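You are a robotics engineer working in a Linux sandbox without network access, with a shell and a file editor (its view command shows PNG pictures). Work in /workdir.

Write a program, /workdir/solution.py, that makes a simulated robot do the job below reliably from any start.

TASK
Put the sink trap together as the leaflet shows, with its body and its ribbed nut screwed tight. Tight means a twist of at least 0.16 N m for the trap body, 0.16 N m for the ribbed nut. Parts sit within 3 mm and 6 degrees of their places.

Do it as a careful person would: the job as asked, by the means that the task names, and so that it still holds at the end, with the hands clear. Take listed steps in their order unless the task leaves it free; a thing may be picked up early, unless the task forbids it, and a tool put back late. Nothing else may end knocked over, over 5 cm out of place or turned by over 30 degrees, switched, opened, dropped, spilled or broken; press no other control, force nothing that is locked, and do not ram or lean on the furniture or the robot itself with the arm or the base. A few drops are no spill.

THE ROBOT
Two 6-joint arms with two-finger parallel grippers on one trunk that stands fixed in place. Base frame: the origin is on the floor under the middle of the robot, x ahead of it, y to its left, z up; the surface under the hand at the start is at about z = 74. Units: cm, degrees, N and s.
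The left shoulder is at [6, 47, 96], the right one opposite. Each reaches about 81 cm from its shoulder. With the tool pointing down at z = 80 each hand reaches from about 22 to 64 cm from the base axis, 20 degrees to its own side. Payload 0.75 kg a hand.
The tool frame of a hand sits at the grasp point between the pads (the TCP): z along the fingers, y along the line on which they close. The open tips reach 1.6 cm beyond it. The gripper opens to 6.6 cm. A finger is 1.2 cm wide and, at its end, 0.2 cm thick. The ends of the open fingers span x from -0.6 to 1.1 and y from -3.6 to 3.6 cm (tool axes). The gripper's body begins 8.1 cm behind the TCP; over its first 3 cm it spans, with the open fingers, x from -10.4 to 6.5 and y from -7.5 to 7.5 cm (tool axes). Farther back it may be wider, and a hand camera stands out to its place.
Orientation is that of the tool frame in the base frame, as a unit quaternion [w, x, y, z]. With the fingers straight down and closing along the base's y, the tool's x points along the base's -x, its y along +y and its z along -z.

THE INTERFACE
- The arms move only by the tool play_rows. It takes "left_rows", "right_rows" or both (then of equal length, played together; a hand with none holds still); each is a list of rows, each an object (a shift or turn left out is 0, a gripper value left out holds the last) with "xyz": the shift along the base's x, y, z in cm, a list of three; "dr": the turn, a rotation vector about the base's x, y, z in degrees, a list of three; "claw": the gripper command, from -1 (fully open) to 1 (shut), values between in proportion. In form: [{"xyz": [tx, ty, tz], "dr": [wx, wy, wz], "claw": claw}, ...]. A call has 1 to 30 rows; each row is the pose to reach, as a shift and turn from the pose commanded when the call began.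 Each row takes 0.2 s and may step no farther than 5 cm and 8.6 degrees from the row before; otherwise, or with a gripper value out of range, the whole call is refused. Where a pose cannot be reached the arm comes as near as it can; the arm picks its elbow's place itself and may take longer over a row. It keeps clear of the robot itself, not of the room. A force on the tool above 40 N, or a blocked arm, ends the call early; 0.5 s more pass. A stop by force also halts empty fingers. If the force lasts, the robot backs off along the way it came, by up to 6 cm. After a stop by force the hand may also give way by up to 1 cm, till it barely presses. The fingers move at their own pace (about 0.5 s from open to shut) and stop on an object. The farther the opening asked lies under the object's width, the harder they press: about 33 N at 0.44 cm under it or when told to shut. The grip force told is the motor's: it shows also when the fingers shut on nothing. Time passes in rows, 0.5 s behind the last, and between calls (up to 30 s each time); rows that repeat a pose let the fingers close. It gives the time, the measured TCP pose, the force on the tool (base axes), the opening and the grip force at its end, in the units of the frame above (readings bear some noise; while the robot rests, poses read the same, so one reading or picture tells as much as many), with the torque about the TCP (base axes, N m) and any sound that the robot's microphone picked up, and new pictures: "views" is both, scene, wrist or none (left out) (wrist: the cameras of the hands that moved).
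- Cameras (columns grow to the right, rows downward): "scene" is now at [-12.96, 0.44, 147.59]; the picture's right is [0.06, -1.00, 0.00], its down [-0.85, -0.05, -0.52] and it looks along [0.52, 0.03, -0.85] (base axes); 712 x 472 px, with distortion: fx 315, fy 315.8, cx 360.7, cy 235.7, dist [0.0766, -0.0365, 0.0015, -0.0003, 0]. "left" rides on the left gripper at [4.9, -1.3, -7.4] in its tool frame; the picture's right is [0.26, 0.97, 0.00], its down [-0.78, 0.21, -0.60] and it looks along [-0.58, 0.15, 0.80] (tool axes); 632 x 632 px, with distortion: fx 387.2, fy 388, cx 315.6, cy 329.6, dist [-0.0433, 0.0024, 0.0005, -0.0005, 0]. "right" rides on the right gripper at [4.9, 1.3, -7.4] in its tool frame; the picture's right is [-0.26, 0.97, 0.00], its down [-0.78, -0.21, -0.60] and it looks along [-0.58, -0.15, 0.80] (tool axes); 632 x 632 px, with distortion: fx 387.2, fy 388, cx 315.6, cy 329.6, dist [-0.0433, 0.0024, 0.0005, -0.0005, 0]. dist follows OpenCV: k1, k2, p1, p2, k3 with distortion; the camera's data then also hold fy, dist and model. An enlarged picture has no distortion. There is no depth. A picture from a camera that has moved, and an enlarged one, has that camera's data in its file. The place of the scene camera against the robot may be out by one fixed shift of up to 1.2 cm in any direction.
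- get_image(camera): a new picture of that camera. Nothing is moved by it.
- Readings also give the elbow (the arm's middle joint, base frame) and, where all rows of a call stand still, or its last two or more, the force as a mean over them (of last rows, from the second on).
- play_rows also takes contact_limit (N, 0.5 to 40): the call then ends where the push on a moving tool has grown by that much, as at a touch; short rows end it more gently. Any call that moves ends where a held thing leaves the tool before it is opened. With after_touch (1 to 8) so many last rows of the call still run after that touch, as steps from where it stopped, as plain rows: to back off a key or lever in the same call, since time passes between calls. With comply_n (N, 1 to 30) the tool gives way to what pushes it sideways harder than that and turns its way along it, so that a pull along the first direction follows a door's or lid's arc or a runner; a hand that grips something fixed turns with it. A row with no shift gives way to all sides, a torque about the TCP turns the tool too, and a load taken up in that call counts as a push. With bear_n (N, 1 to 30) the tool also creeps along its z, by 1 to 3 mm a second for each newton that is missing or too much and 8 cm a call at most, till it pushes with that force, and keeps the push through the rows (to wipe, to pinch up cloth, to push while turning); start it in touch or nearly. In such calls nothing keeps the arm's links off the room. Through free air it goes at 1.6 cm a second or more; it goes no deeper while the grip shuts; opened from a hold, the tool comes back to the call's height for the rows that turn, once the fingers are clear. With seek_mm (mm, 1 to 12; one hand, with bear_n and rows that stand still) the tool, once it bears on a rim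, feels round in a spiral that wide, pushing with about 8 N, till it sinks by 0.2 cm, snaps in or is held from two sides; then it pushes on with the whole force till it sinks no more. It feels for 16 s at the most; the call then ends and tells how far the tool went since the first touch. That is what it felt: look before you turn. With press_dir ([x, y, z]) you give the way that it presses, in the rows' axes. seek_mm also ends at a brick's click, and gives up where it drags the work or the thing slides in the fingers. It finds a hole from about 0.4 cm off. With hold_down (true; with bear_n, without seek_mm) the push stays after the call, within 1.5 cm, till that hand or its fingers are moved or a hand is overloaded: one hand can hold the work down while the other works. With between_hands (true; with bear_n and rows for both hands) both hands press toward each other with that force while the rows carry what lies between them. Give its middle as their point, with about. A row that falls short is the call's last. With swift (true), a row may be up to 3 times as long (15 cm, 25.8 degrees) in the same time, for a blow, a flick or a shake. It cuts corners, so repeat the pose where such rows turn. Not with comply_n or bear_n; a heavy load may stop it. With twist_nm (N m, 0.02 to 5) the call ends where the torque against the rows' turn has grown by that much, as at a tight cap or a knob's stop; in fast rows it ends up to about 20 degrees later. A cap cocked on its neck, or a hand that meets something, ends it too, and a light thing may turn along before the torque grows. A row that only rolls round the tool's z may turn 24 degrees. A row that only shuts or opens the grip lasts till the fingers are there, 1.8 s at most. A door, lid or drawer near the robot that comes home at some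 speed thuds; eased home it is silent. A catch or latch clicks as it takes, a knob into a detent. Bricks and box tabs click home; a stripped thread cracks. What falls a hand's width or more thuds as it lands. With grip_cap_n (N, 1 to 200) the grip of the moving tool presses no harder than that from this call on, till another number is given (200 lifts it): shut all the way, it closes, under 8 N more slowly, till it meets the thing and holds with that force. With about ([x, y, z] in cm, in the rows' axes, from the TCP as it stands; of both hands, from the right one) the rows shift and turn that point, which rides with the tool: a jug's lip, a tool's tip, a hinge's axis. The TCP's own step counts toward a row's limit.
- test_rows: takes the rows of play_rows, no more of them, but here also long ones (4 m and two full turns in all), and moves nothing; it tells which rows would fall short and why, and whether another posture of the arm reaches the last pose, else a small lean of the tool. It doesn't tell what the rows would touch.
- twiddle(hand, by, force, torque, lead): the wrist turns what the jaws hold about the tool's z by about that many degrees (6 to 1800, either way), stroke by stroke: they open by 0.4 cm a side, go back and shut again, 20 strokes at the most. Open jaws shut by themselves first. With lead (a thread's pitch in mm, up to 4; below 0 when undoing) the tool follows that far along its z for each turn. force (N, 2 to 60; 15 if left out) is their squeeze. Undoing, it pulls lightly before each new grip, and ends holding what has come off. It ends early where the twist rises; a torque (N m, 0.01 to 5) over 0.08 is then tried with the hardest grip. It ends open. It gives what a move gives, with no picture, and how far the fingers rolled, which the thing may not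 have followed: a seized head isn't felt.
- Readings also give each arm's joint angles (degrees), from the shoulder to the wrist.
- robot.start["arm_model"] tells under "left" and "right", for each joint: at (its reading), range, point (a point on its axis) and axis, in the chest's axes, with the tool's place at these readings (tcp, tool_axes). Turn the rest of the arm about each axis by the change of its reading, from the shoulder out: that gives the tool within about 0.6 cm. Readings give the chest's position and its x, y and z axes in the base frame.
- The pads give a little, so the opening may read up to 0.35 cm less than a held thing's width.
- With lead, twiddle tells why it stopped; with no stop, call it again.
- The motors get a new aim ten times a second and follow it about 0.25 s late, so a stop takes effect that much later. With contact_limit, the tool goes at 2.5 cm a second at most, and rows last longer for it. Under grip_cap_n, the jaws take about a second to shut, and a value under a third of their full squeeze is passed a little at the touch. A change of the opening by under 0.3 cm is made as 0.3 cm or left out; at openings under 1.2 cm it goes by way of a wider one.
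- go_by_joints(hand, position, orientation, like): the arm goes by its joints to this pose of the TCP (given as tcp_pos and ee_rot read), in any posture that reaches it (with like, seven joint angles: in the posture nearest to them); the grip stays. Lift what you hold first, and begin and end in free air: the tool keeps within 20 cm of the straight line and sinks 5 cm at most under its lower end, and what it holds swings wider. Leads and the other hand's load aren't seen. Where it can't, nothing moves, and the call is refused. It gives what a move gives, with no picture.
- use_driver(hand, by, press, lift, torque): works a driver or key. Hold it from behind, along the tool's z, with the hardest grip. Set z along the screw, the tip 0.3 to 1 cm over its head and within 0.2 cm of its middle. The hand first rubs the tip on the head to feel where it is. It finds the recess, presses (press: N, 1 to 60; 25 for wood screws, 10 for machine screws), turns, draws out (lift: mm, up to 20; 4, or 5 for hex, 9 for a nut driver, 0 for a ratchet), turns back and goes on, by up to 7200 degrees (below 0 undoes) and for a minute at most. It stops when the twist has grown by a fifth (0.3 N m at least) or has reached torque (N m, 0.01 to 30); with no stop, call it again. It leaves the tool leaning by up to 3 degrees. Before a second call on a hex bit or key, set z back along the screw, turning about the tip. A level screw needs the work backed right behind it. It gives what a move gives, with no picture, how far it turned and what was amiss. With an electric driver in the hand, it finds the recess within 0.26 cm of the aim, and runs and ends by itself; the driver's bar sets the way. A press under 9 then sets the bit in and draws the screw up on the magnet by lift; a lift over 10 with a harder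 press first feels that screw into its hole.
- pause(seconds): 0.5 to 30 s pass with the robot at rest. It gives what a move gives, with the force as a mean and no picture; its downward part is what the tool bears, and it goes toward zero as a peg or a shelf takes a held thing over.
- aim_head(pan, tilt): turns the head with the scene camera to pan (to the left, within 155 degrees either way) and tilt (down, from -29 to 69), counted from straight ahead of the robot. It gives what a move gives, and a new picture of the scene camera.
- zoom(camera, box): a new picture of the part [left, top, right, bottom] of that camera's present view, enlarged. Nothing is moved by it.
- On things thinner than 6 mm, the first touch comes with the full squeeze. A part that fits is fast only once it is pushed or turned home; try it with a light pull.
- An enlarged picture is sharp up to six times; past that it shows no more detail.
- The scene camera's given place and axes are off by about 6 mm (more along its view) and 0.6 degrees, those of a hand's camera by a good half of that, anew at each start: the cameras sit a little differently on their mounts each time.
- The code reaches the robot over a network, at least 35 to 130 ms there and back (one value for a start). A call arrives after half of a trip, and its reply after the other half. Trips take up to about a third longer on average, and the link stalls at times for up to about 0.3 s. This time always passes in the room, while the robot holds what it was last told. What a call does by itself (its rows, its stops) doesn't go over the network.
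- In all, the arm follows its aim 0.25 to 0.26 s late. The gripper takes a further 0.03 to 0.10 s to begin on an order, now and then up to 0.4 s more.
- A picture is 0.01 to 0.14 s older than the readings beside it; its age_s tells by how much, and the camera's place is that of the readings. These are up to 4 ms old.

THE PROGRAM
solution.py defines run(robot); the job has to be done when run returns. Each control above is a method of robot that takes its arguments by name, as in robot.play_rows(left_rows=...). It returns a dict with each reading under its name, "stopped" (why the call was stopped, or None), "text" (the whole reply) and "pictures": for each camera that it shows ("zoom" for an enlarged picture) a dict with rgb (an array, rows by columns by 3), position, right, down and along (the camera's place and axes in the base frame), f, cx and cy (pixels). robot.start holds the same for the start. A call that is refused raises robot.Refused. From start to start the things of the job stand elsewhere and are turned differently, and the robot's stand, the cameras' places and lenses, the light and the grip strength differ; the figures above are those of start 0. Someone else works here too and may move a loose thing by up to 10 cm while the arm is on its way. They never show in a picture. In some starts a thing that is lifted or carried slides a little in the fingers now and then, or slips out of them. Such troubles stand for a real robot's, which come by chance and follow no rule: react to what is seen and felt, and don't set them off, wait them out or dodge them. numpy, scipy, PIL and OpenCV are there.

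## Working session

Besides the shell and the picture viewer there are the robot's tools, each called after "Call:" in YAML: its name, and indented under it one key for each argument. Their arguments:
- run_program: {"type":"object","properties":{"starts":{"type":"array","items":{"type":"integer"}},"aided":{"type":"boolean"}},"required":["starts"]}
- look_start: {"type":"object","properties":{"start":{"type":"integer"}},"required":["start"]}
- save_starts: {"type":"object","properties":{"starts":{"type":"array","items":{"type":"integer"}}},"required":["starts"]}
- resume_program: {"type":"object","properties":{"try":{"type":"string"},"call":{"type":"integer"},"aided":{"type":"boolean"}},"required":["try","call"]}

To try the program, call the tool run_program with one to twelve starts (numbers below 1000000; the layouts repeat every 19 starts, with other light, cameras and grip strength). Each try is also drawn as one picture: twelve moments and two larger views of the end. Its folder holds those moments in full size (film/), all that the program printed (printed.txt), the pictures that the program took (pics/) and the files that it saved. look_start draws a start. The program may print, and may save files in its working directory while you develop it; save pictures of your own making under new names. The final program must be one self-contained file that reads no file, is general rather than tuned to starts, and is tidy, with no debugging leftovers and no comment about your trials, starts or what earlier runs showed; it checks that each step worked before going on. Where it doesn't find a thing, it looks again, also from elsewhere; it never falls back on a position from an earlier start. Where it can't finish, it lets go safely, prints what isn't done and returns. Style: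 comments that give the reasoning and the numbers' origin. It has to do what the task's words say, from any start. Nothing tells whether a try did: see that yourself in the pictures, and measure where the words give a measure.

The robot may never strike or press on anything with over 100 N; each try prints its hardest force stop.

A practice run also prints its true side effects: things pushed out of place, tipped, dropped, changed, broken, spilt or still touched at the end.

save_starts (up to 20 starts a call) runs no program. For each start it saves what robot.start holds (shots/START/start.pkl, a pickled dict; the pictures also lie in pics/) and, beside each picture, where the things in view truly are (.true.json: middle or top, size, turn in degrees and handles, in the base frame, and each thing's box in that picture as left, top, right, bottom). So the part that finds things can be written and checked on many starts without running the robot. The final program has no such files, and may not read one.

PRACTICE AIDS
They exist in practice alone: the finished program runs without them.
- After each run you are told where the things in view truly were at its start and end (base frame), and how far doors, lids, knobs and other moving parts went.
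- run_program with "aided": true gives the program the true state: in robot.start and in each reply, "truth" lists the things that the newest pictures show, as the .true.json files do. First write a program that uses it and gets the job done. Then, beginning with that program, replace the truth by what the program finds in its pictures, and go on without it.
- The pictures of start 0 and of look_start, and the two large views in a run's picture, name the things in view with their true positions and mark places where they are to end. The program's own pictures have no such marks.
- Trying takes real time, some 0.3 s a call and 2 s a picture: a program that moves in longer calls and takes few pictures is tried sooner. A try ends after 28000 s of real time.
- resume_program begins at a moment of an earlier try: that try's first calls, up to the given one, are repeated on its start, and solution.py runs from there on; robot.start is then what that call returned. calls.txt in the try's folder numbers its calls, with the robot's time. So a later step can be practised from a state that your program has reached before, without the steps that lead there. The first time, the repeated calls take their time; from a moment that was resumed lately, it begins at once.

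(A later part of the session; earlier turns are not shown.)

Call:
run_program:
  starts: [200,201,202,203,204,205,206,207,208,209,210,211]
  aided: true

```text
start 200: the program ran to its end; ended at 4528 s after 1037 calls; force stops 0; side effects: bt cup tipped; bt pipe on the floor; picture: runs/055_start200/film.png
truly, at the start (base frame, cm): dirt basket middle [58.6, 24.2, 78.2], turned -91.0 degrees; trap seal middle [34.5, 11.5, 75.8], turned -90.0 degrees; inlet pipe middle [53.3, 3.0, 79.0], turned -91.0 degrees; pipe washer middle [34.5, -18.5, 75.9], turned -90.0 degrees; waste socket middle [35.5, -41.2, 76.8], turned 149.0 degrees; waste grid middle [34.7, -29.8, 75.7], turned 110.0 degrees; waste stopper middle [49.2, -10.9, 76.4], turned -34.0 degrees; trap body middle [34.1, 25.7, 77.4], turned 136.0 degrees; ribbed nut middle [33.9, -5.3, 75.9], turned -17.0 degrees; trap bowl middle [47.0, -3.5, 77.6], turned -90.0 degrees; prep board middle [43.0, -3.5, 74.8], turned -90.0 degrees
truly, at the end (base frame, cm): waste socket middle [35.5, -41.2, 76.8], turned 148.0 degrees; waste grid middle [34.7, -29.8, 75.7], turned 110.0 degrees; waste stopper middle [49.2, -10.9, 76.4], turned -34.0 degrees
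To fit the washer: the right arm was stopped (it fell short).
To screw the nut tight: the nut isn't on its thread.
To fit the nut: the bowl isn't to be found.
To fit the nut: the bowl isn't to be found.
To fit the nut: the bowl isn't to be found.
To fit the nut: the bowl isn't to be found.
To fit the nut: the bowl isn't to be found.
To fit the nut: the bowl isn't to be found.
To fit the nut: the bowl isn't to be found.
To fit the nut: the bowl isn't to be found.
To fit the nut: the bowl isn't to be found.
To fit the nut: the bowl isn't to be found.
To fit the nut: the bowl isn't to be found.
left: ['fit the nut'] twists [0.42, 0.0] calls 1037 t 4528.3 real 10309

start 201: the program ran to its end; ended at 1721 s after 811 calls; force stops 0; side effects: none; picture: runs/055_start201/film.png
truly, at the start (base frame, cm): dirt basket middle [30.4, 18.8, 78.2], turned 14.0 degrees; trap seal middle [29.5, 11.5, 75.8], turned -90.0 degrees; inlet pipe middle [45.9, 7.8, 79.0], turned 69.0 degrees; pipe washer middle [29.5, -18.5, 75.9], turned -90.0 degrees; waste socket middle [45.2, -11.8, 76.8], turned 132.0 degrees; waste grid middle [34.3, -1.3, 75.7], turned 8.0 degrees; waste stopper middle [41.4, -22.5, 76.4], turned -151.0 degrees; trap body middle [55.7, 29.9, 77.2], turned 23.0 degrees; ribbed nut middle [35.0, -31.3, 75.9], turned -108.0 degrees; trap bowl middle [42.0, -3.5, 77.6], turned -90.0 degrees; prep board middle [38.0, -3.5, 74.8], turned -90.0 degrees; leaflet middle [69.1, -2.8, 87.3], turned -93.0 degrees
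truly, at the end (base frame, cm): dirt basket middle [26.6, 5.2, 78.6], turned -65.0 degrees; trap seal middle [26.6, 5.2, 79.2], turned 44.0 degrees; inlet pipe middle [45.9, 7.8, 79.0], turned 69.0 degrees; pipe washer middle [29.5, -18.5, 75.9], turned -90.0 degrees; waste socket middle [45.2, -11.8, 76.8], turned 132.0 degrees; waste grid middle [34.3, -1.3, 75.7], turned 8.0 degrees; waste stopper middle [41.4, -22.5, 76.4], turned -151.0 degrees; trap body middle [25.6, 6.3, 84.3], turned 131.0 degrees; ribbed nut middle [27.4, -27.8, 75.9], turned -107.0 degrees; trap bowl middle [26.6, 5.2, 77.6], turned -156.0 degrees
To stand the bowl: the left arm was stopped (let go).
To fit the basket: the left arm was stopped (let go).
To fit the basket: the left arm was stopped (let go).
To fit the basket: the left arm was stopped (let go).
To fit the seal: the left arm was stopped (let go).
To fit the seal: the fingers didn't get the seal.
To fit the seal: a pose is out of reach.
To fit the seal: the left arm was stopped (let go).
To fit the seal: there is no way to take the seal.
To fit the seal: there is no way to take the seal.
To fit the seal: the right arm was stopped (let go).
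To fit the seal: the seal isn't seen over the bowl.
To fit the seal: the bowl isn't to be found.
To fit the body: the left arm was stopped (let go).
To fit the body: the left arm was stopped (let go).
To fit the body: the left arm was stopped (let go).
left: [] twists [0.0, 0.0] calls 811 t 1721.2 real 2672

start 202: the program ran to its end; ended at 1970 s after 881 calls; force stops 0; side effects: none; picture: runs/055_start202/film.png
truly, at the start (base frame, cm): dirt basket middle [57.5, 32.8, 78.2], turned 48.0 degrees; trap seal middle [34.5, 16.5, 75.8], turned -90.0 degrees; inlet pipe middle [54.4, 11.7, 79.0], turned 135.0 degrees; pipe washer middle [34.5, -13.5, 75.9], turned -90.0 degrees; waste socket middle [48.8, -8.8, 76.8], turned 100.0 degrees; waste grid middle [43.2, -40.6, 75.7], turned -14.0 degrees; waste stopper middle [35.7, -20.7, 76.4], turned 91.0 degrees; trap body middle [45.4, 23.2, 77.4], turned 86.0 degrees; ribbed nut middle [48.0, -31.0, 75.9], turned 5.0 degrees; trap bowl middle [47.0, 1.5, 77.6], turned -90.0 degrees; prep board middle [43.0, 1.5, 74.8], turned -90.0 degrees
truly, at the end (base frame, cm): trap seal middle [29.5, -2.4, 79.2], turned 63.0 degrees; inlet pipe middle [29.5, -2.4, 89.4], turned -2.0 degrees; waste socket middle [44.6, 5.0, 76.8], turned 166.0 degrees; waste grid middle [43.2, -40.6, 75.7], turned -14.0 degrees; waste stopper middle [35.7, -20.7, 76.4], turned 91.0 degrees; trap body middle [29.9, -1.0, 83.4], turned 71.0 degrees; ribbed nut middle [29.5, -2.4, 87.3], turned 149.0 degrees
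To fit the socket: the right arm was stopped (let go).
To fit the socket: the right arm was stopped (let go).
To fit the socket: the socket isn't to be found.
To fit the socket: the socket isn't to be found.
To fit the socket: there is no way to take the socket.
To fit the socket: there is no way to take the socket.
To fit the socket: there is no way to take the socket.
To fit the socket: there is no way to take the socket.
To fit the socket: there is no way to take the socket.
To fit the socket: there is no way to take the socket.
To fit the socket: there is no way to take the socket.
To fit the socket: there is no way to take the socket.
left: ['fit the socket'] twists [0.35, 0.38] calls 881 t 1970.4 real 3267

start 203: the program ran to its end; ended at 700 s after 346 calls; force stops 0; side effects: none; picture: runs/055_start203/film.png
truly, at the start (base frame, cm): dirt basket middle [44.4, 20.1, 78.2], turned 1.0 degrees; trap seal middle [34.5, 11.5, 75.8], turned -90.0 degrees; inlet pipe middle [51.9, 5.1, 79.0], turned 87.0 degrees; pipe washer middle [34.5, -18.5, 75.9], turned -90.0 degrees; waste socket middle [38.2, -28.2, 76.8], turned 23.0 degrees; waste grid middle [45.7, -37.4, 75.7], turned 106.0 degrees; waste stopper middle [55.9, -29.8, 76.4], turned -95.0 degrees; trap body middle [48.1, 29.6, 77.4], turned 66.0 degrees; ribbed nut middle [38.8, -8.7, 75.9], turned 110.0 degrees; trap bowl middle [47.0, -3.5, 77.6], turned -90.0 degrees; prep board middle [43.0, -3.5, 74.8], turned -90.0 degrees; leaflet middle [70.6, -8.6, 87.3], turned -92.0 degrees
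truly, at the end (base frame, cm): dirt basket middle [33.6, 0.0, 78.6], turned 38.0 degrees; trap seal middle [33.6, 0.1, 79.2], turned -100.0 degrees; inlet pipe middle [45.3, -17.3, 76.4], turned -124.0 degrees; pipe washer middle [34.5, -18.5, 75.9], turned -90.0 degrees; waste socket middle [38.2, -28.2, 76.8], turned 23.0 degrees; waste grid middle [45.7, -37.4, 75.7], turned 106.0 degrees; waste stopper middle [55.9, -29.8, 76.4], turned -95.0 degrees; trap body middle [33.2, 1.5, 84.3], turned 104.0 degrees; ribbed nut middle [38.8, -8.7, 75.9], turned 110.0 degrees
To stand the bowl: the right arm was stopped (let go).
To fit the basket: the left arm was stopped (let go).
To fit the basket: the left arm was stopped (let go).
To fit the basket: the left arm was stopped (let go).
To fit the seal: the left arm was stopped (let go).
To fit the body: the left arm was stopped (let go).
To fit the body: the left arm was stopped (let go).
left: [] twists [0.0, 0.0] calls 346 t 700.1 real 1110

start 204: the program ran to its end; ended at 1893 s after 1031 calls; force stops 0; side effects: none; picture: runs/055_start204/film.png
truly, at the start (base frame, cm): dirt basket middle [40.5, 35.4, 78.2], turned 158.0 degrees; trap seal middle [29.5, 16.5, 75.8], turned -90.0 degrees; inlet pipe middle [42.3, 9.0, 79.0], turned 36.0 degrees; pipe washer middle [29.5, -13.5, 75.9], turned -90.0 degrees; waste socket middle [49.8, -2.9, 76.8], turned 9.0 degrees; waste grid middle [50.9, 8.2, 75.7], turned -179.0 degrees; waste stopper middle [32.7, -40.0, 76.4], turned 39.0 degrees; trap body middle [38.7, 22.7, 77.4], turned -139.0 degrees; ribbed nut middle [38.7, -16.5, 75.9], turned 70.0 degrees; trap bowl middle [42.0, 1.5, 77.6], turned -90.0 degrees; prep board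 middle [38.0, 1.5, 74.8], turned -90.0 degrees; leaflet middle [67.2, -0.2, 87.3], turned -94.0 degrees
truly, at the end (base frame, cm): inlet pipe middle [24.9, -4.3, 89.4], turned -27.0 degrees; waste socket middle [24.8, -4.3, 93.9], turned -49.0 degrees; waste grid middle [24.8, -4.4, 95.2], turned 56.0 degrees; waste stopper middle [24.7, -4.3, 96.2], turned -77.0 degrees; trap body middle [23.6, -3.6, 83.4], turned 148.0 degrees; ribbed nut middle [24.8, -4.3, 87.3], turned -89.0 degrees; trap bowl middle [24.8, -4.3, 77.6], turned 32.0 degrees
To fit the socket: the right arm was stopped (let go).
To fit the socket: the left arm was stopped (let go).
To fit the socket: the left arm was stopped (let go).
To fit the grid: the left arm was stopped (let go).
To fit the grid: the left arm was stopped (let go).
To fit the grid: the left arm was stopped (let go).
To fit the stopper: the right arm was stopped (let go).
To fit the stopper: the right arm was stopped (let go).
To fit the stopper: the right arm was stopped (let go).
left: [] twists [0.48, 0.44] calls 1031 t 1893.3 real 2910

start 205: the program ran to its end; ended at 1444 s after 780 calls; force stops 0; side effects: none; picture: runs/055_start205/film.png
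truly, at the start (base frame, cm): dirt basket middle [31.0, 16.2, 78.2], turned -174.0 degrees; trap seal middle [34.5, 6.5, 75.8], turned -90.0 degrees; inlet pipe middle [57.2, 26.0, 79.0], turned -11.0 degrees; pipe washer middle [34.5, -23.5, 75.9], turned -90.0 degrees; waste socket middle [54.7, -19.9, 76.8], turned -40.0 degrees; waste grid middle [46.0, -31.7, 75.7], turned 103.0 degrees; waste stopper middle [41.5, -23.2, 76.4], turned 154.0 degrees; trap body middle [53.8, 14.1, 77.4], turned -36.0 degrees; ribbed nut middle [54.2, -6.2, 75.9], turned 15.0 degrees; trap bowl middle [47.0, -8.5, 77.6], turned -90.0 degrees; prep board middle [43.0, -8.5, 74.8], turned -90.0 degrees
truly, at the end (base frame, cm): trap seal middle [30.6, -5.2, 79.2], turned -134.0 degrees; inlet pipe middle [30.6, -5.2, 89.4], turned -39.0 degrees; pipe washer middle [30.6, -5.2, 87.7], turned 95.0 degrees; waste socket middle [54.7, -19.9, 76.8], turned -40.0 degrees; waste grid middle [46.0, -31.7, 75.7], turned 103.0 degrees; waste stopper middle [50.7, -42.2, 76.4], turned 145.0 degrees; trap body middle [32.0, -5.0, 83.4], turned 10.0 degrees; ribbed nut middle [35.4, -0.9, 77.3], turned 96.0 degrees; trap bowl middle [30.6, -5.3, 77.6], turned 23.0 degrees; sugar pot middle [45.5, 66.7, 76.6], turned -125.0 degrees
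To fit the pipe: the left arm was stopped (let go).
To fit the pipe: the left arm was stopped (let go).
To fit the pipe: the right arm was stopped (let go).
To fit the washer: the right arm was stopped (let go).
To fit the washer: the right arm was stopped (let go).
To fit the washer: the right arm was stopped (let go).
To fit the nut: the right arm was stopped (let go).
left: ['fit the nut'] twists [0.35, 0.0] calls 780 t 1443.8 real 2295

start 206: the program ran to its end; ended at 2555 s after 1109 calls; force stops 0; side effects: none; picture: runs/055_start206/film.png
truly, at the start (base frame, cm): dirt basket middle [45.6, 31.3, 78.2], turned 41.0 degrees; trap seal middle [44.5, 16.5, 75.8], turned -90.0 degrees; inlet pipe middle [67.5, 34.6, 79.0], turned 130.0 degrees; pipe washer middle [44.5, -13.5, 75.9], turned -90.0 degrees; waste socket middle [44.9, -31.9, 76.8], turned 170.0 degrees; waste grid middle [62.1, -11.5, 75.7], turned -23.0 degrees; waste stopper middle [51.6, -19.5, 76.4], turned 52.0 degrees; trap body middle [56.5, 21.8, 77.4], turned 16.0 degrees; ribbed nut middle [43.7, -3.2, 75.9], turned 165.0 degrees; prep board middle [53.0, 1.5, 74.8], turned -90.0 degrees; trap bowl middle [57.0, 1.5, 77.6], turned -90.0 degrees
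truly, at the end (base frame, cm): trap seal middle [40.3, 6.3, 79.2], turned 169.0 degrees; inlet pipe middle [40.3, 6.3, 89.4], turned 159.0 degrees; pipe washer middle [43.5, 3.2, 76.3], turned -81.0 degrees; waste socket middle [44.9, -31.9, 76.8], turned 170.0 degrees; waste grid middle [62.1, -11.5, 75.7], turned -23.0 degrees; waste stopper middle [51.6, -19.5, 76.4], turned 52.0 degrees; trap body middle [39.1, 5.6, 83.4], turned -151.0 degrees; ribbed nut middle [43.7, -3.2, 75.9], turned 165.0 degrees; trap bowl middle [40.4, 6.3, 77.6], turned 90.0 degrees
To fit the pipe: the left arm was stopped (let go).
To fit the pipe: the left arm was stopped (let go).
To fit the pipe: the left arm was stopped (let go).
To fit the washer: the right arm was stopped (let go).
To fit the washer: the right arm was stopped (let go).
To fit the washer: the washer isn't to be found.
To fit the washer: the washer isn't to be found.
To fit the washer: the washer isn't to be found.
To fit the washer: the washer isn't to be found.
To fit the washer: the washer isn't to be found.
To fit the washer: the washer isn't to be found.
To fit the washer: the washer isn't to be found.
To fit the washer: the washer isn't to be found.
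To fit the washer: the washer isn't to be found.
To fit the washer: the washer isn't to be found.
left: ['fit the washer'] twists [0.43, 0.0] calls 1109 t 2555.3 real 3387

start 207: the program ran to its end; ended at 3220 s after 1138 calls; force stops 0; side effects: none; picture: runs/055_start207/film.png
truly, at the start (base frame, cm): dirt basket middle [49.2, 38.2, 78.2], turned 81.0 degrees; trap seal middle [29.5, 16.5, 75.8], turned -90.0 degrees; inlet pipe middle [37.1, 35.7, 79.0], turned 60.0 degrees; pipe washer middle [29.5, -13.5, 75.9], turned -90.0 degrees; waste socket middle [28.7, -7.2, 76.8], turned 7.0 degrees; waste grid middle [40.9, -18.1, 75.7], turned 150.0 degrees; waste stopper middle [41.9, -32.5, 76.4], turned 41.0 degrees; trap body middle [41.3, 20.6, 77.4], turned -33.0 degrees; ribbed nut middle [29.3, -32.8, 75.9], turned 65.0 degrees; trap bowl middle [42.0, 1.5, 77.6], turned -90.0 degrees; prep board middle [38.0, 1.5, 74.8], turned -90.0 degrees; leaflet middle [67.8, 9.0, 87.3], turned -91.0 degrees
truly, at the end (base frame, cm): inlet pipe middle [25.0, 5.1, 89.4], turned 135.0 degrees; waste socket middle [37.7, -13.4, 78.2], turned 140.0 degrees; waste grid middle [40.9, -18.1, 75.7], turned 150.0 degrees; waste stopper middle [41.9, -32.5, 76.4], turned 41.0 degrees; trap body middle [23.7, 5.8, 83.4], turned 150.0 degrees; ribbed nut middle [24.9, 5.1, 87.3], turned -55.0 degrees; trap bowl middle [24.9, 5.1, 77.6], turned 46.0 degrees
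To fit the socket: the left arm was stopped (let go).
To fit the socket: the right arm was stopped (let go).
To fit the socket: the right arm was stopped (let go).
To fit the socket: the socket isn't to be found.
To fit the socket: the socket isn't to be found.
To fit the socket: the socket isn't to be found.
To fit the socket: the socket isn't to be found.
To fit the socket: the socket isn't to be found.
To fit the socket: the socket isn't to be found.
To fit the socket: the socket isn't to be found.
To fit the socket: the socket isn't to be found.
To fit the socket: the socket isn't to be found.
left: ['fit the socket'] twists [0.37, 0.35] calls 1138 t 3219.7 real 5078

start 208: the program ran to its end; ended at 2086 s after 881 calls; force stops 0; side effects: none; picture: runs/055_start208/film.png
truly, at the start (base frame, cm): dirt basket middle [39.2, 34.9, 78.2], turned -110.0 degrees; trap seal middle [34.5, 11.5, 75.8], turned -90.0 degrees; inlet pipe middle [38.9, 2.1, 79.0], turned -39.0 degrees; pipe washer middle [34.5, -18.5, 75.9], turned -90.0 degrees; waste socket middle [45.3, 10.1, 76.8], turned -109.0 degrees; waste grid middle [50.2, -40.5, 75.7], turned -171.0 degrees; waste stopper middle [36.9, -34.7, 76.4], turned -90.0 degrees; trap body middle [44.0, 22.2, 77.4], turned 13.0 degrees; ribbed nut middle [47.5, -21.4, 75.9], turned 7.0 degrees; trap bowl middle [47.0, -3.5, 77.6], turned -90.0 degrees; prep board middle [43.0, -3.5, 74.8], turned -90.0 degrees
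truly, at the end (base frame, cm): dirt basket middle [30.9, -2.5, 78.6], turned 19.0 degrees; trap seal middle [32.6, 0.9, 77.7], turned -28.0 degrees; inlet pipe middle [38.9, 2.1, 79.0], turned -39.0 degrees; pipe washer middle [34.5, -18.5, 75.9], turned -90.0 degrees; waste socket middle [45.3, 10.1, 76.8], turned -109.0 degrees; waste grid middle [50.2, -40.5, 75.7], turned -171.0 degrees; waste stopper middle [36.9, -34.7, 76.4], turned -89.0 degrees; trap body middle [44.0, 22.2, 77.4], turned 13.0 degrees; ribbed nut middle [47.5, -21.4, 75.9], turned 7.0 degrees
To stand the bowl: the right arm was stopped (let go).
To fit the basket: the basket isn't where it was.
To fit the basket: the left arm was stopped (let go).
To fit the basket: the left arm was stopped (let go).
To fit the basket: the left arm was stopped (let go).
To fit the seal: the left arm was stopped (let go).
To fit the seal: the seal isn't to be found.
To fit the seal: the seal isn't to be found.
To fit the seal: the seal isn't to be found.
To fit the seal: the seal isn't to be found.
To fit the seal: the seal isn't to be found.
To fit the seal: the seal isn't to be found.
To fit the seal: the seal isn't to be found.
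To fit the seal: the seal isn't to be found.
To fit the seal: the seal isn't to be found.
To fit the seal: the seal isn't to be found.
To fit the seal: the seal isn't to be found.
left: ['fit the seal'] twists [0.0, 0.0] calls 881 t 2085.9 real 2820

start 209: the program ran to its end; ended at 1288 s after 599 calls; force stops 0; side effects: none; picture: runs/055_start209/film.png
truly, at the start (base frame, cm): dirt basket middle [37.0, 23.5, 78.2], turned -110.0 degrees; trap seal middle [29.5, 11.5, 75.8], turned -90.0 degrees; inlet pipe middle [50.6, 2.9, 79.0], turned 33.0 degrees; pipe washer middle [29.5, -18.5, 75.9], turned -90.0 degrees; waste socket middle [49.8, -4.6, 76.8], turned 69.0 degrees; waste grid middle [39.1, -20.7, 75.7], turned 122.0 degrees; waste stopper middle [40.8, -41.9, 76.4], turned 60.0 degrees; trap body middle [37.2, 7.7, 77.4], turned -85.0 degrees; ribbed nut middle [48.6, -31.0, 75.9], turned 177.0 degrees; trap bowl middle [42.0, -3.5, 77.6], turned -90.0 degrees; prep board middle [38.0, -3.5, 74.8], turned -90.0 degrees; leaflet middle [67.9, 5.2, 87.3], turned -92.0 degrees
truly, at the end (base frame, cm): dirt basket middle [26.0, -2.7, 78.6], turned -133.0 degrees; trap seal middle [25.9, -2.7, 79.2], turned -86.0 degrees; inlet pipe middle [50.6, 2.9, 79.0], turned 33.0 degrees; pipe washer middle [29.5, -18.5, 75.9], turned -90.0 degrees; waste socket middle [49.8, -4.6, 76.8], turned 69.0 degrees; waste grid middle [39.1, -20.8, 75.7], turned 123.0 degrees; waste stopper middle [40.8, -41.9, 76.4], turned 60.0 degrees; trap body middle [25.9, -1.2, 84.3], turned 94.0 degrees; ribbed nut middle [48.6, -31.0, 75.9], turned 177.0 degrees
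To stand the bowl: the left arm was stopped (let go).
To fit the basket: the left arm was stopped (let go).
To fit the basket: the left arm was stopped (let go).
To fit the basket: the left arm was stopped (let go).
To fit the basket: the basket isn't where it was.
To fit the seal: the left arm was stopped (let go).
To fit the seal: the right arm was stopped (let go).
To fit the seal: the seal isn't to be found.
To fit the body: the right arm was stopped (let go).
To fit the body: the right arm was stopped (let go).
To fit the body: the left arm was stopped (let go).
left: [] twists [0.0, 0.0] calls 599 t 1288.2 real 1781

start 210: the program ran to its end; ended at 3226 s after 1243 calls; force stops 1, the hardest at 40 N; side effects: bt pipe is still touched; picture: runs/055_start210/film.png
truly, at the start (base frame, cm): dirt basket middle [45.5, 9.1, 78.2], turned 125.0 degrees; trap seal middle [29.5, 16.5, 75.8], turned -90.0 degrees; inlet pipe middle [51.0, 40.2, 79.0], turned 58.0 degrees; pipe washer middle [29.5, -13.5, 75.9], turned -90.0 degrees; waste socket middle [52.3, -27.9, 76.8], turned -42.0 degrees; waste grid middle [30.1, 0.6, 75.7], turned -37.0 degrees; waste stopper middle [30.3, -20.6, 76.4], turned 95.0 degrees; trap body middle [49.1, 17.2, 77.4], turned 6.0 degrees; ribbed nut middle [28.4, -29.5, 75.9], turned 14.0 degrees; trap bowl middle [42.0, 1.5, 77.6], turned -90.0 degrees; prep board middle [38.0, 1.5, 74.8], turned -90.0 degrees; leaflet middle [68.3, 0.2, 87.3], turned -98.0 degrees
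truly, at the end (base frame, cm): trap seal middle [39.3, -2.7, 79.2], turned -123.0 degrees; inlet pipe middle [27.5, -35.0, 101.6], turned -39.0 degrees; pipe washer middle [40.7, -3.6, 87.0], turned -121.0 degrees; waste socket middle [52.3, -27.9, 76.8], turned -42.0 degrees; waste grid middle [30.1, 0.6, 75.7], turned -37.0 degrees; waste stopper middle [30.2, -21.2, 76.4], turned 94.0 degrees; trap body middle [39.2, -4.1, 83.4], turned -96.0 degrees; ribbed nut middle [28.4, -29.5, 75.9], turned 14.0 degrees
To fit the pipe: the left arm was stopped (let go).
To fit the pipe: the left arm was stopped (let go).
To fit the pipe: the left arm was stopped (let go).
To fit the washer: the right arm was stopped (let go).
To fit the washer: the right arm was stopped (let go).
To fit the washer: the washer isn't to be found.
To fit the washer: the washer isn't to be found.
To fit the washer: the right arm was stopped (let go).
To fit the nut: the right arm was stopped (stopped in row 3 (right hand): the force on the tool passed its limit at 40 N (the readings are from after the stop); the commanded pose is now the measured one).
To fit the nut: the pipe isn't to be found.
To fit the pipe: the pipe isn't to be found.
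To fit the pipe: the pipe isn't to be found.
To fit the pipe: the pipe isn't to be found.
To fit the pipe: the pipe isn't to be found.
To fit the pipe: the pipe isn't to be found.
To fit the pipe: the pipe isn't to be found.
To fit the pipe: the pipe isn't to be found.
To fit the pipe: the pipe isn't to be found.
left: ['fit the pipe'] twists [0.35, 0.0] calls 1243 t 3226.1 real 5656

start 211: the program ran to its end; ended at 1262 s after 651 calls; force stops 0; side effects: none; picture: runs/055_start211/film.png
truly, at the start (base frame, cm): dirt basket middle [39.8, 22.8, 78.2], turned 151.0 degrees; trap seal middle [34.5, 6.5, 75.8], turned -90.0 degrees; inlet pipe middle [56.2, -3.0, 79.0], turned -78.0 degrees; pipe washer middle [34.5, -23.5, 75.9], turned -90.0 degrees; waste socket middle [42.4, -47.5, 76.8], turned -65.0 degrees; waste grid middle [55.4, -38.7, 75.7], turned 102.0 degrees; waste stopper middle [35.2, -14.9, 76.4], turned -168.0 degrees; trap body middle [56.4, 21.6, 77.4], turned -147.0 degrees; ribbed nut middle [43.8, -38.8, 75.9], turned 164.0 degrees; trap bowl middle [47.0, -8.5, 77.6], turned -90.0 degrees; prep board middle [43.0, -8.5, 74.8], turned -90.0 degrees; leaflet middle [70.8, -16.8, 87.3], turned -91.0 degrees
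truly, at the end (base frame, cm): dirt basket middle [31.4, -2.9, 78.6], turned 53.0 degrees; trap seal middle [31.3, -2.8, 79.2], turned -9.0 degrees; inlet pipe middle [56.2, -3.0, 79.0], turned -78.0 degrees; pipe washer middle [34.5, -23.5, 75.9], turned -90.0 degrees; waste socket middle [42.4, -47.5, 76.8], turned -65.0 degrees; waste grid middle [55.4, -38.7, 75.7], turned 102.0 degrees; waste stopper middle [35.2, -14.9, 76.4], turned -168.0 degrees; trap body middle [32.0, -4.1, 84.3], turned -59.0 degrees; ribbed nut middle [43.8, -38.8, 75.9], turned 164.0 degrees; sugar pot middle [45.5, 66.7, 76.6], turned -125.0 degrees
To stand the bowl: the right arm was stopped (let go).
To fit the basket: the left arm was stopped (let go).
To fit the basket: the left arm was stopped (let go).
To fit the basket: the right arm was stopped (let go).
To fit the seal: the left arm was stopped (let go).
To fit the seal: the right arm was stopped (let go).
To fit the seal: the fingers didn't get the seal.
To fit the seal: the fingers didn't get the seal.
To fit the seal: the seal isn't in its place.
To fit the body: the left arm was stopped (let go).
To fit the body: the left arm was stopped (let go).
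To fit the body: the left arm was stopped (let go).
left: [] twists [0.0, 0.0] calls 651 t 1261.5 real 1797
```

```bash
cd /workdir; for r in 200 202 205; do echo == $r; grep "DROP\|LIES\|TROUBLE\|bare\|ROOM\|inspect" runs/055_start$r/out.txt | cut -c1-200 | awk '/DROP/{p=1} p' | head -48; done
```

```text
== 200
== 202
  DROP 588 socket row 7 of 26 [38.52 -2.86 90.09]
  TROUBLE 588 the right arm was stopped (let go)
  LIES 599 socket sock[41.9, -4.3] t0 z74.8 trap [29.31 -2.04] believed False missing ['socket']
  inspect 607 socket True False [0.22 0.4  8.51] lean 5.8 sock[41.9, -4.3] t0 z74.8 pipe[29.5, -2.4] t0 z85.2
  bare socket True
  DROP 631 socket row 9 of 24 [33.8  -1.06 96.94]
  TROUBLE 631 the right arm was stopped (let go)
  LIES 642 socket sock[44.6, 5.0] t180 z74.8 trap [29.29 -2.07] believed False missing ['socket']
  inspect 650 socket True False [0.06 0.34 6.63] lean 4.1 sock[44.6, 5.0] t180 z74.8 pipe[29.5, -2.4] t0 z85.2
  bare socket True
  TROUBLE 689 the socket isn't to be found
  LIES 696 socket sock[44.6, 5.0] t180 z74.8 trap [29.3  -2.11] believed False missing ['socket']
  inspect 704 socket True False [0.11 1.18 7.46] lean 6.3 sock[44.6, 5.0] t180 z74.8 pipe[29.5, -2.4] t0 z85.2
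  bare socket True
  TROUBLE 743 the socket isn't to be found
  LIES 750 socket sock[44.6, 5.0] t180 z74.8 trap [29.3  -2.12] believed False missing ['socket']
  inspect 758 socket True False [0.14 0.5  7.62] lean 6.2 sock[44.6, 5.0] t180 z74.8 pipe[29.5, -2.4] t0 z85.2
  bare socket True
  ROOM socket
  TROUBLE 767 there is no way to take the socket
  LIES 774 socket sock[44.6, 5.0] t180 z74.8 trap [29.31 -2.12] believed (array([68.53,  2.74, 76.49]), 81) missing []
  ROOM socket
  TROUBLE 783 there is no way to take the socket
  LIES 790 socket sock[44.6, 5.0] t180 z74.8 trap [29.31 -2.12] believed (array([68.53,  2.75, 76.49]), 81) missing []
  ROOM socket
  TROUBLE 799 there is no way to take the socket
  LIES 806 socket sock[44.6, 5.0] t180 z74.8 trap [29.31 -2.12] believed (array([68.53,  2.74, 76.49]), 81) missing []
  ROOM socket
  TROUBLE 815 there is no way to take the socket
  LIES 822 socket sock[44.6, 5.0] t180 z74.8 trap [29.31 -2.11] believed (array([68.53,  2.74, 76.49]), 81) missing []
  ROOM socket
  TROUBLE 831 there is no way to take the socket
  LIES 838 socket sock[44.6, 5.0] t180 z74.8 trap [29.31 -2.12] believed (array([68.53,  2.74, 76.49]), 81) missing []
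  ROOM socket
  TROUBLE 847 there is no way to take the socket
  LIES 854 socket sock[44.6, 5.0] t180 z74.8 trap [29.31 -2.11] believed (array([68.53,  2.74, 76.49]), 81) missing []
  ROOM socket
  TROUBLE 863 there is no way to take the socket
  LIES 870 socket sock[44.6, 5.0] t180 z74.8 trap [29.31 -2.11] believed (array([68.53,  2.74, 76.49]), 81) missing []
  ROOM socket
  TROUBLE 879 there is no way to take the socket
== 205
  DROP 346 pipe row 10 of 29 [44.1   3.92 85.06]
  TROUBLE 346 the left arm was stopped (let go)
  LIES 357 pipe pipe[50.1, 12.1] t0 z74.8 trap [30.29 -5.63] believed (array([49.97, 11.65, 79.05]), 0) missing []
  DROP 384 pipe row 11 of 24 [32.75 -4.83 90.8 ]
  TROUBLE 384 the left arm was stopped (let go)
  LIES 395 pipe pipe[41.8, -4.4] t90 z74.3 trap [30.28 -5.65] believed False missing ['pipe']
  inspect 403 pipe True False [ 0.51 -0.11  6.64] lean 6.5 pipe[41.8, -4.4] t90 z74.3 body[32.0, -5.0] t0 z79.4
  bare pipe True
  DROP 432 pipe row 11 of 30 [ 54.41 -29.29  80.95]
  TROUBLE 432 the right arm was stopped (let go)
  LIES 444 pipe pipe[44.9, -23.4] t90 z74.2 trap [30.26 -5.66] believed (array([ 44.37, -23.98,  76.39]), 89) missing []
  ROOM pipe
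  LIES 483 pipe pipe[44.9, -23.4] t90 z74.2 trap [30.26 -5.63] believed (array([ 44.35, -23.94,  76.42]), 90) missing []
  inspect 524 pipe True True [ 0.03 -0.02  5.75] lean 0.8 pipe[30.6, -5.3] t180 z85.2 body[32.0, -5.0] t0 z79.4
  LIES 533 washer wash[34.5, -23.5] t0 z75.6 trap [30.25 -5.56] believed (array([ 34.02, -23.95,  75.75]), 1) missing []
  DROP 549 washer row 4 of 30 [ 34.36 -22.91  78.36]
  TROUBLE 549 the right arm was stopped (let go)
  LIES 561 washer wash[34.6, -23.6] t0 z75.6 trap [30.24 -5.57] believed (array([ 34.15, -24.01,  75.72]), 1) missing []
  inspect 569 pipe True True [-0.02  0.02  5.64] lean 0.7 pipe[30.6, -5.3] t180 z85.2 body[32.0, -5.0] t0 z79.4
  bare pipe False
  DROP 588 washer row 9 of 30 [ 35.75 -19.33  80.8 ]
  TROUBLE 588 the right arm was stopped (let go)
  LIES 600 washer wash[35.5, -21.2] t16 z74.7 trap [30.25 -5.56] believed (array([ 34.86, -21.57,  75.78]), 13) missing []
  inspect 608 pipe True True [-0.03  0.01  5.73] lean 0.3 pipe[30.6, -5.3] t180 z85.2 body[32.0, -5.0] t0 z79.4
  bare pipe False
  DROP 626 washer row 19 of 24 [30.22 -5.61 95.65]
  TROUBLE 626 the right arm was stopped (let go)
  LIES 637 washer wash[30.4, -5.5] t33 z92.1 trap [30.28 -5.54] believed False missing ['washer']
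  inspect 645 washer True False [0.06 0.13 8.03] lean 32.7 wash[30.4, -5.5] t33 z92.1 pipe[30.6, -5.3] t180 z85.2
  bare washer False
  inspect 684 washer True True [-0.07 -0.    2.21] lean 0.7 wash[30.6, -5.2] t0 z87.4 pipe[30.6, -5.2] t180 z85.2
  LIES 691 nut nut[54.2, -6.2] t0 z74.8 trap [30.29 -5.47] believed (array([53.9 , -6.64, 75.92]), 0) missing []
  DROP 708 nut row 16 of 30 [36.44 -3.87 94.8 ]
  TROUBLE 708 the right arm was stopped (let go)
  LIES 719 nut nut[35.4, -0.9] t90 z74.4 trap [30.27 -5.49] believed (array([35.17, -1.09, 77.24]), 91) missing []
  inspect 727 washer True True [-0.01  0.    2.21] lean 0.5 wash[30.6, -5.2] t0 z87.4 pipe[30.6, -5.2] t180 z85.2
  bare washer False
  ROOM nut
  LIES 735 nut nut[35.4, -0.9] t90 z74.4 trap [30.27 -5.47] believed (array([35.2 , -1.08, 77.19]), 91) missing []
  ROOM nut
  LIES 740 nut nut[35.4, -0.9] t90 z74.4 trap [30.26 -5.47] believed (array([35.2 , -1.07, 77.19]), 91) missing []
  ROOM nut
  LIES 745 nut nut[35.4, -0.9] t90 z74.4 trap [30.27 -5.47] believed (array([35.2 , -1.07, 77.19]), 91) missing []
  ROOM nut
  LIES 750 nut nut[35.4, -0.9] t90 z74.4 trap [30.27 -5.47] believed (array([35.2 , -1.08, 77.19]), 91) missing []
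  ROOM nut
  LIES 755 nut nut[35.4, -0.9] t90 z74.4 trap [30.27 -5.46] believed (array([35.2 , -1.08, 77.18]), 91) missing []
  ROOM nut
```

```bash
cd /workdir && for r in 200 210; do echo == $r; grep "DROP\|LIES\|TROUBLE\|bare\|ROOM\|inspect\|pick \|^==\|!!" runs/055_start$r/out.txt | cut -c1-190 | awk '/pick washer/{p=1} p' | head -48; done
```

```text
== 200
  pick washer right cost 1.2 slant 20 q [  45.   41.   88.    5.   70. -163.] -> [55. 42. 47. -3. 71.  8.] [40.32  4.04 94.43] wash[34.5, -18.5] t0 z75.6
  TROUBLE 388 the right arm was stopped (it fell short)
== fit the washer (again)  t 714.7 n 407 (call 407)
  inspect 419 pipe True True [ 0.01 -0.    5.78] lean 0.5 pipe[40.3, 3.9] t0 z85.2 body[40.5, 2.5] t0 z79.4
  bare pipe False
  pick washer right cost 1.3 slant 20 q [  29.   47.   76.    6.   76. -164.] -> [55. 42. 47. -3. 71.  9.] [40.27  4.09 94.42] wash[44.5, -25.2] t0 z74.8
  inspect 457 washer True True [ 0.01 -0.02  2.22] lean 0.0 wash[40.3, 3.9] t0 z87.4 pipe[40.3, 3.9] t0 z85.2
== fit the nut  t 808.1 n 458 (call 458)
  pick nut right cost 1.1 slant 25 q [ 61.  35. 103. -29.  22.  50.] -> [56. 40. 64.  1. 51. -3.] [40.29  4.08 87.16] nut[33.9, -5.3] t0 z74.8
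  inspect 502 nut True True [-0.05  0.03  1.9 ] lean 0.7 nut[40.4, 3.9] t0 z87.1 pipe[40.4, 3.9] t0 z85.2
== screw the nut tight  t 880.2 n 503 (call 503)
  inspect 516 nut True True [-0.08 -0.02  1.93] lean 1.8 nut[40.4, 3.9] t0 z87.1 pipe[40.4, 3.9] t0 z85.2
  inspect 533 nut True True [-0.05 -0.01  1.65] lean 1.8 nut[40.3, 4.0] t0 z86.9 pipe[40.3, 4.0] t0 z85.2
  inspect 552 nut True True [-0.02  0.02  1.45] lean 0.7 nut[40.0, 4.2] t0 z86.6 pipe[40.0, 4.1] t0 z85.2
  inspect 570 nut True True [-0.04  0.03  1.2 ] lean 0.3 nut[39.7, 4.3] t0 z86.4 pipe[39.7, 4.3] t0 z85.2
  inspect 596 nut True False [0.   0.41 3.04] lean 8.7 nut[39.5, 5.2] t12 z87.6 pipe[39.2, 4.8] t12 z86.8
  TROUBLE 596 the nut isn't on its thread
  !! 597 go_by_joints heard: thud, thud, thud
== fit the nut (again)  t 1081.5 n 603 (call 603)
  TROUBLE 642 the bowl isn't to be found
== fit the nut (again)  t 1451.6 n 645 (call 645)
  TROUBLE 681 the bowl isn't to be found
== fit the nut (again)  t 1767.4 n 684 (call 684)
  TROUBLE 720 the bowl isn't to be found
== fit the nut (again)  t 2071.7 n 723 (call 723)
  TROUBLE 759 the bowl isn't to be found
== fit the nut (again)  t 2372.5 n 762 (call 762)
  TROUBLE 799 the bowl isn't to be found
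== fit the nut (again)  t 2677.2 n 802 (call 802)
  TROUBLE 838 the bowl isn't to be found
== fit the nut (again)  t 3002.2 n 841 (call 841)
  TROUBLE 877 the bowl isn't to be found
== fit the nut (again)  t 3288.2 n 880 (call 880)
  TROUBLE 917 the bowl isn't to be found
== fit the nut (again)  t 3573.4 n 920 (call 920)
  TROUBLE 956 the bowl isn't to be found
== fit the nut (again)  t 3894.2 n 959 (call 959)
  TROUBLE 995 the bowl isn't to be found
== fit the nut (again)  t 4194.3 n 998 (call 998)
  TROUBLE 1035 the bowl isn't to be found
== 210
  pick washer right cost 0.7 slant 10 q [  53.   28.  110.    2.   43. -132.] -> [55. 35. 58.  0. 77. -2.] [39.22 -2.76 94.39] wash[29.5, -13.5] t0 z75.6
  DROP 492 washer row 4 of 30 [ 32.17 -10.11  84.5 ]
  TROUBLE 492 the right arm was stopped (let go)
== fit the washer (again)  t 888.1 n 498 (call 498)
  LIES 504 washer wash[30.3, -12.5] t0 z75.6 trap [39.23 -2.74] believed (array([ 30.28, -12.63,  75.72]), 1) missing []
  inspect 511 pipe True True [0.01 0.   5.83] lean 0.5 pipe[39.4, -2.8] t0 z85.2 body[39.2, -4.2] t0 z79.4
  bare pipe False
  pick washer right cost 0.5 slant 10 q [ 56.  27. 113.   5.  30. -21.] -> [55. 35. 57. -1. 78.  4.] [39.32 -2.73 94.41] wash[30.3, -12.5] t0 z75.6
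  DROP 529 washer row 3 of 28 [34.29 -7.25 89.58]
  TROUBLE 529 the right arm was stopped (let go)
== fit the washer (again)  t 957.7 n 535 (call 535)
  LIES 540 washer wash[31.3, -11.0] t14 z74.8 trap [39.3  -2.68] believed False missing ['washer']
  inspect 547 washer False False [-0.03 -0.01  1.7 ] lean 0.7 wash[31.3, -11.0] t14 z74.8 pipe[39.4, -2.8] t0 z85.2
  inspect 549 pipe True True [ 0.01 -0.04  5.8 ] lean 0.5 pipe[39.4, -2.8] t0 z85.2 body[39.2, -4.2] t0 z79.4
  bare pipe False
  TROUBLE 588 the washer isn't to be found
== fit the washer (again)  t 1093.0 n 591 (call 591)
  LIES 595 washer wash[31.3, -11.0] t14 z74.8 trap [39.26 -2.64] believed False missing ['washer']
  inspect 602 washer False False [ 0.01 -0.01  1.69] lean 1.2 wash[31.3, -11.0] t14 z74.8 pipe[39.4, -2.8] t0 z85.2
  inspect 604 pipe True True [ 0.01 -0.03  5.8 ] lean 0.5 pipe[39.4, -2.8] t0 z85.2 body[39.2, -4.2] t0 z79.4
  bare pipe False
  TROUBLE 642 the washer isn't to be found
== fit the washer (again)  t 1230.9 n 645 (call 645)
  LIES 649 washer wash[31.3, -11.0] t14 z74.8 trap [39.21 -2.64] believed False missing ['washer']
  inspect 656 washer False False [ 0.01 -0.01  1.67] lean 0.8 wash[31.3, -11.0] t14 z74.8 pipe[39.4, -2.8] t0 z85.2
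  inspect 658 pipe True True [ 0.01 -0.03  5.8 ] lean 0.5 pipe[39.4, -2.8] t0 z85.2 body[39.2, -4.2] t0 z79.4
  bare pipe False
  pick washer right cost 1.4 slant 20 q [ 58.  31. 107.  -2.  34. -12.] -> [56. 27. 72. -2. 61.  7.] [39.17 -2.65 94.44] wash[31.3, -11.0] t14 z74.8
  !! 692 play_rows heard: thud
  DROP 694 washer row 11 of 23 [38.86 -3.02 96.96]
  TROUBLE 694 the right arm was stopped (let go)
== fit the washer (again)  t 1346.5 n 700 (call 700)
  LIES 705 washer wash[33.1, -8.2] t0 z74.8 trap [39.19 -2.63] believed (array([32.56, -8.14, 75.54]), 1) missing []
  inspect 712 pipe True True [-0.02 -0.    5.78] lean 0.5 pipe[39.4, -2.8] t0 z85.2 body[39.2, -4.2] t0 z79.4
  bare pipe False
  pick washer right cost 1.4 slant 10 q [ 58.  35.  99. -13.  41.  67.] -> [51. 35. 57.  0. 78. -2.] [39.19 -2.62 94.4 ] wash[33.1, -8.2] t0 z74.8
  inspect 749 washer True True [ 0.01 -0.05  2.21] lean 2.6 wash[39.4, -2.7] t0 z87.4 pipe[39.5, -2.6] t2 z86.9
== fit the nut  t 1437.1 n 750 (call 750)
  LIES 756 nut nut[28.4, -29.5] t0 z74.8 trap [39.13 -2.63] believed (array([ 28.3 , -29.55,  75.88]), 0) missing []
  pick nut right cost 0.8 slant 25 q [ 46.  27. 119. -14.  57. 162.] -> [54. 28. 86. -1. 41.  3.] [39.14 -2.64 87.11] nut[28.4, -29.5] t0 z74.8
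  !! 759 play_rows stopped in row 3 (right hand): the force on the tool passed its limit at 40 N (the readings are from after the stop); the commanded pose is now the measured one
  TROUBLE 760 the right arm was stopped (stopped in row 3 (right hand): the force on the tool passed its limit at 40 N (the readings are from after the stop); the commanded pose is now the m
== fit the nut (again)  t 1463.2 n 765 (call 765)
  LIES 771 nut nut[28.4, -29.5] t0 z74.8 trap [39.14 -2.63] believed (array([ 28.3 , -29.55,  75.88]), 0) missing []
  inspect 778 washer False False [-0.   -0.03  2.31] lean 1.3 wash[39.5, -4.4] t57 z84.7 pipe[28.1, -17.6] t25 z80.3
  inspect 780 pipe True False [0.96 0.59 8.54] lean 7.2 pipe[28.0, -17.7] t25 z80.3 body[39.2, -4.2] t0 z79.4
  bare pipe True
  TROUBLE 821 the pipe isn't to be found
```

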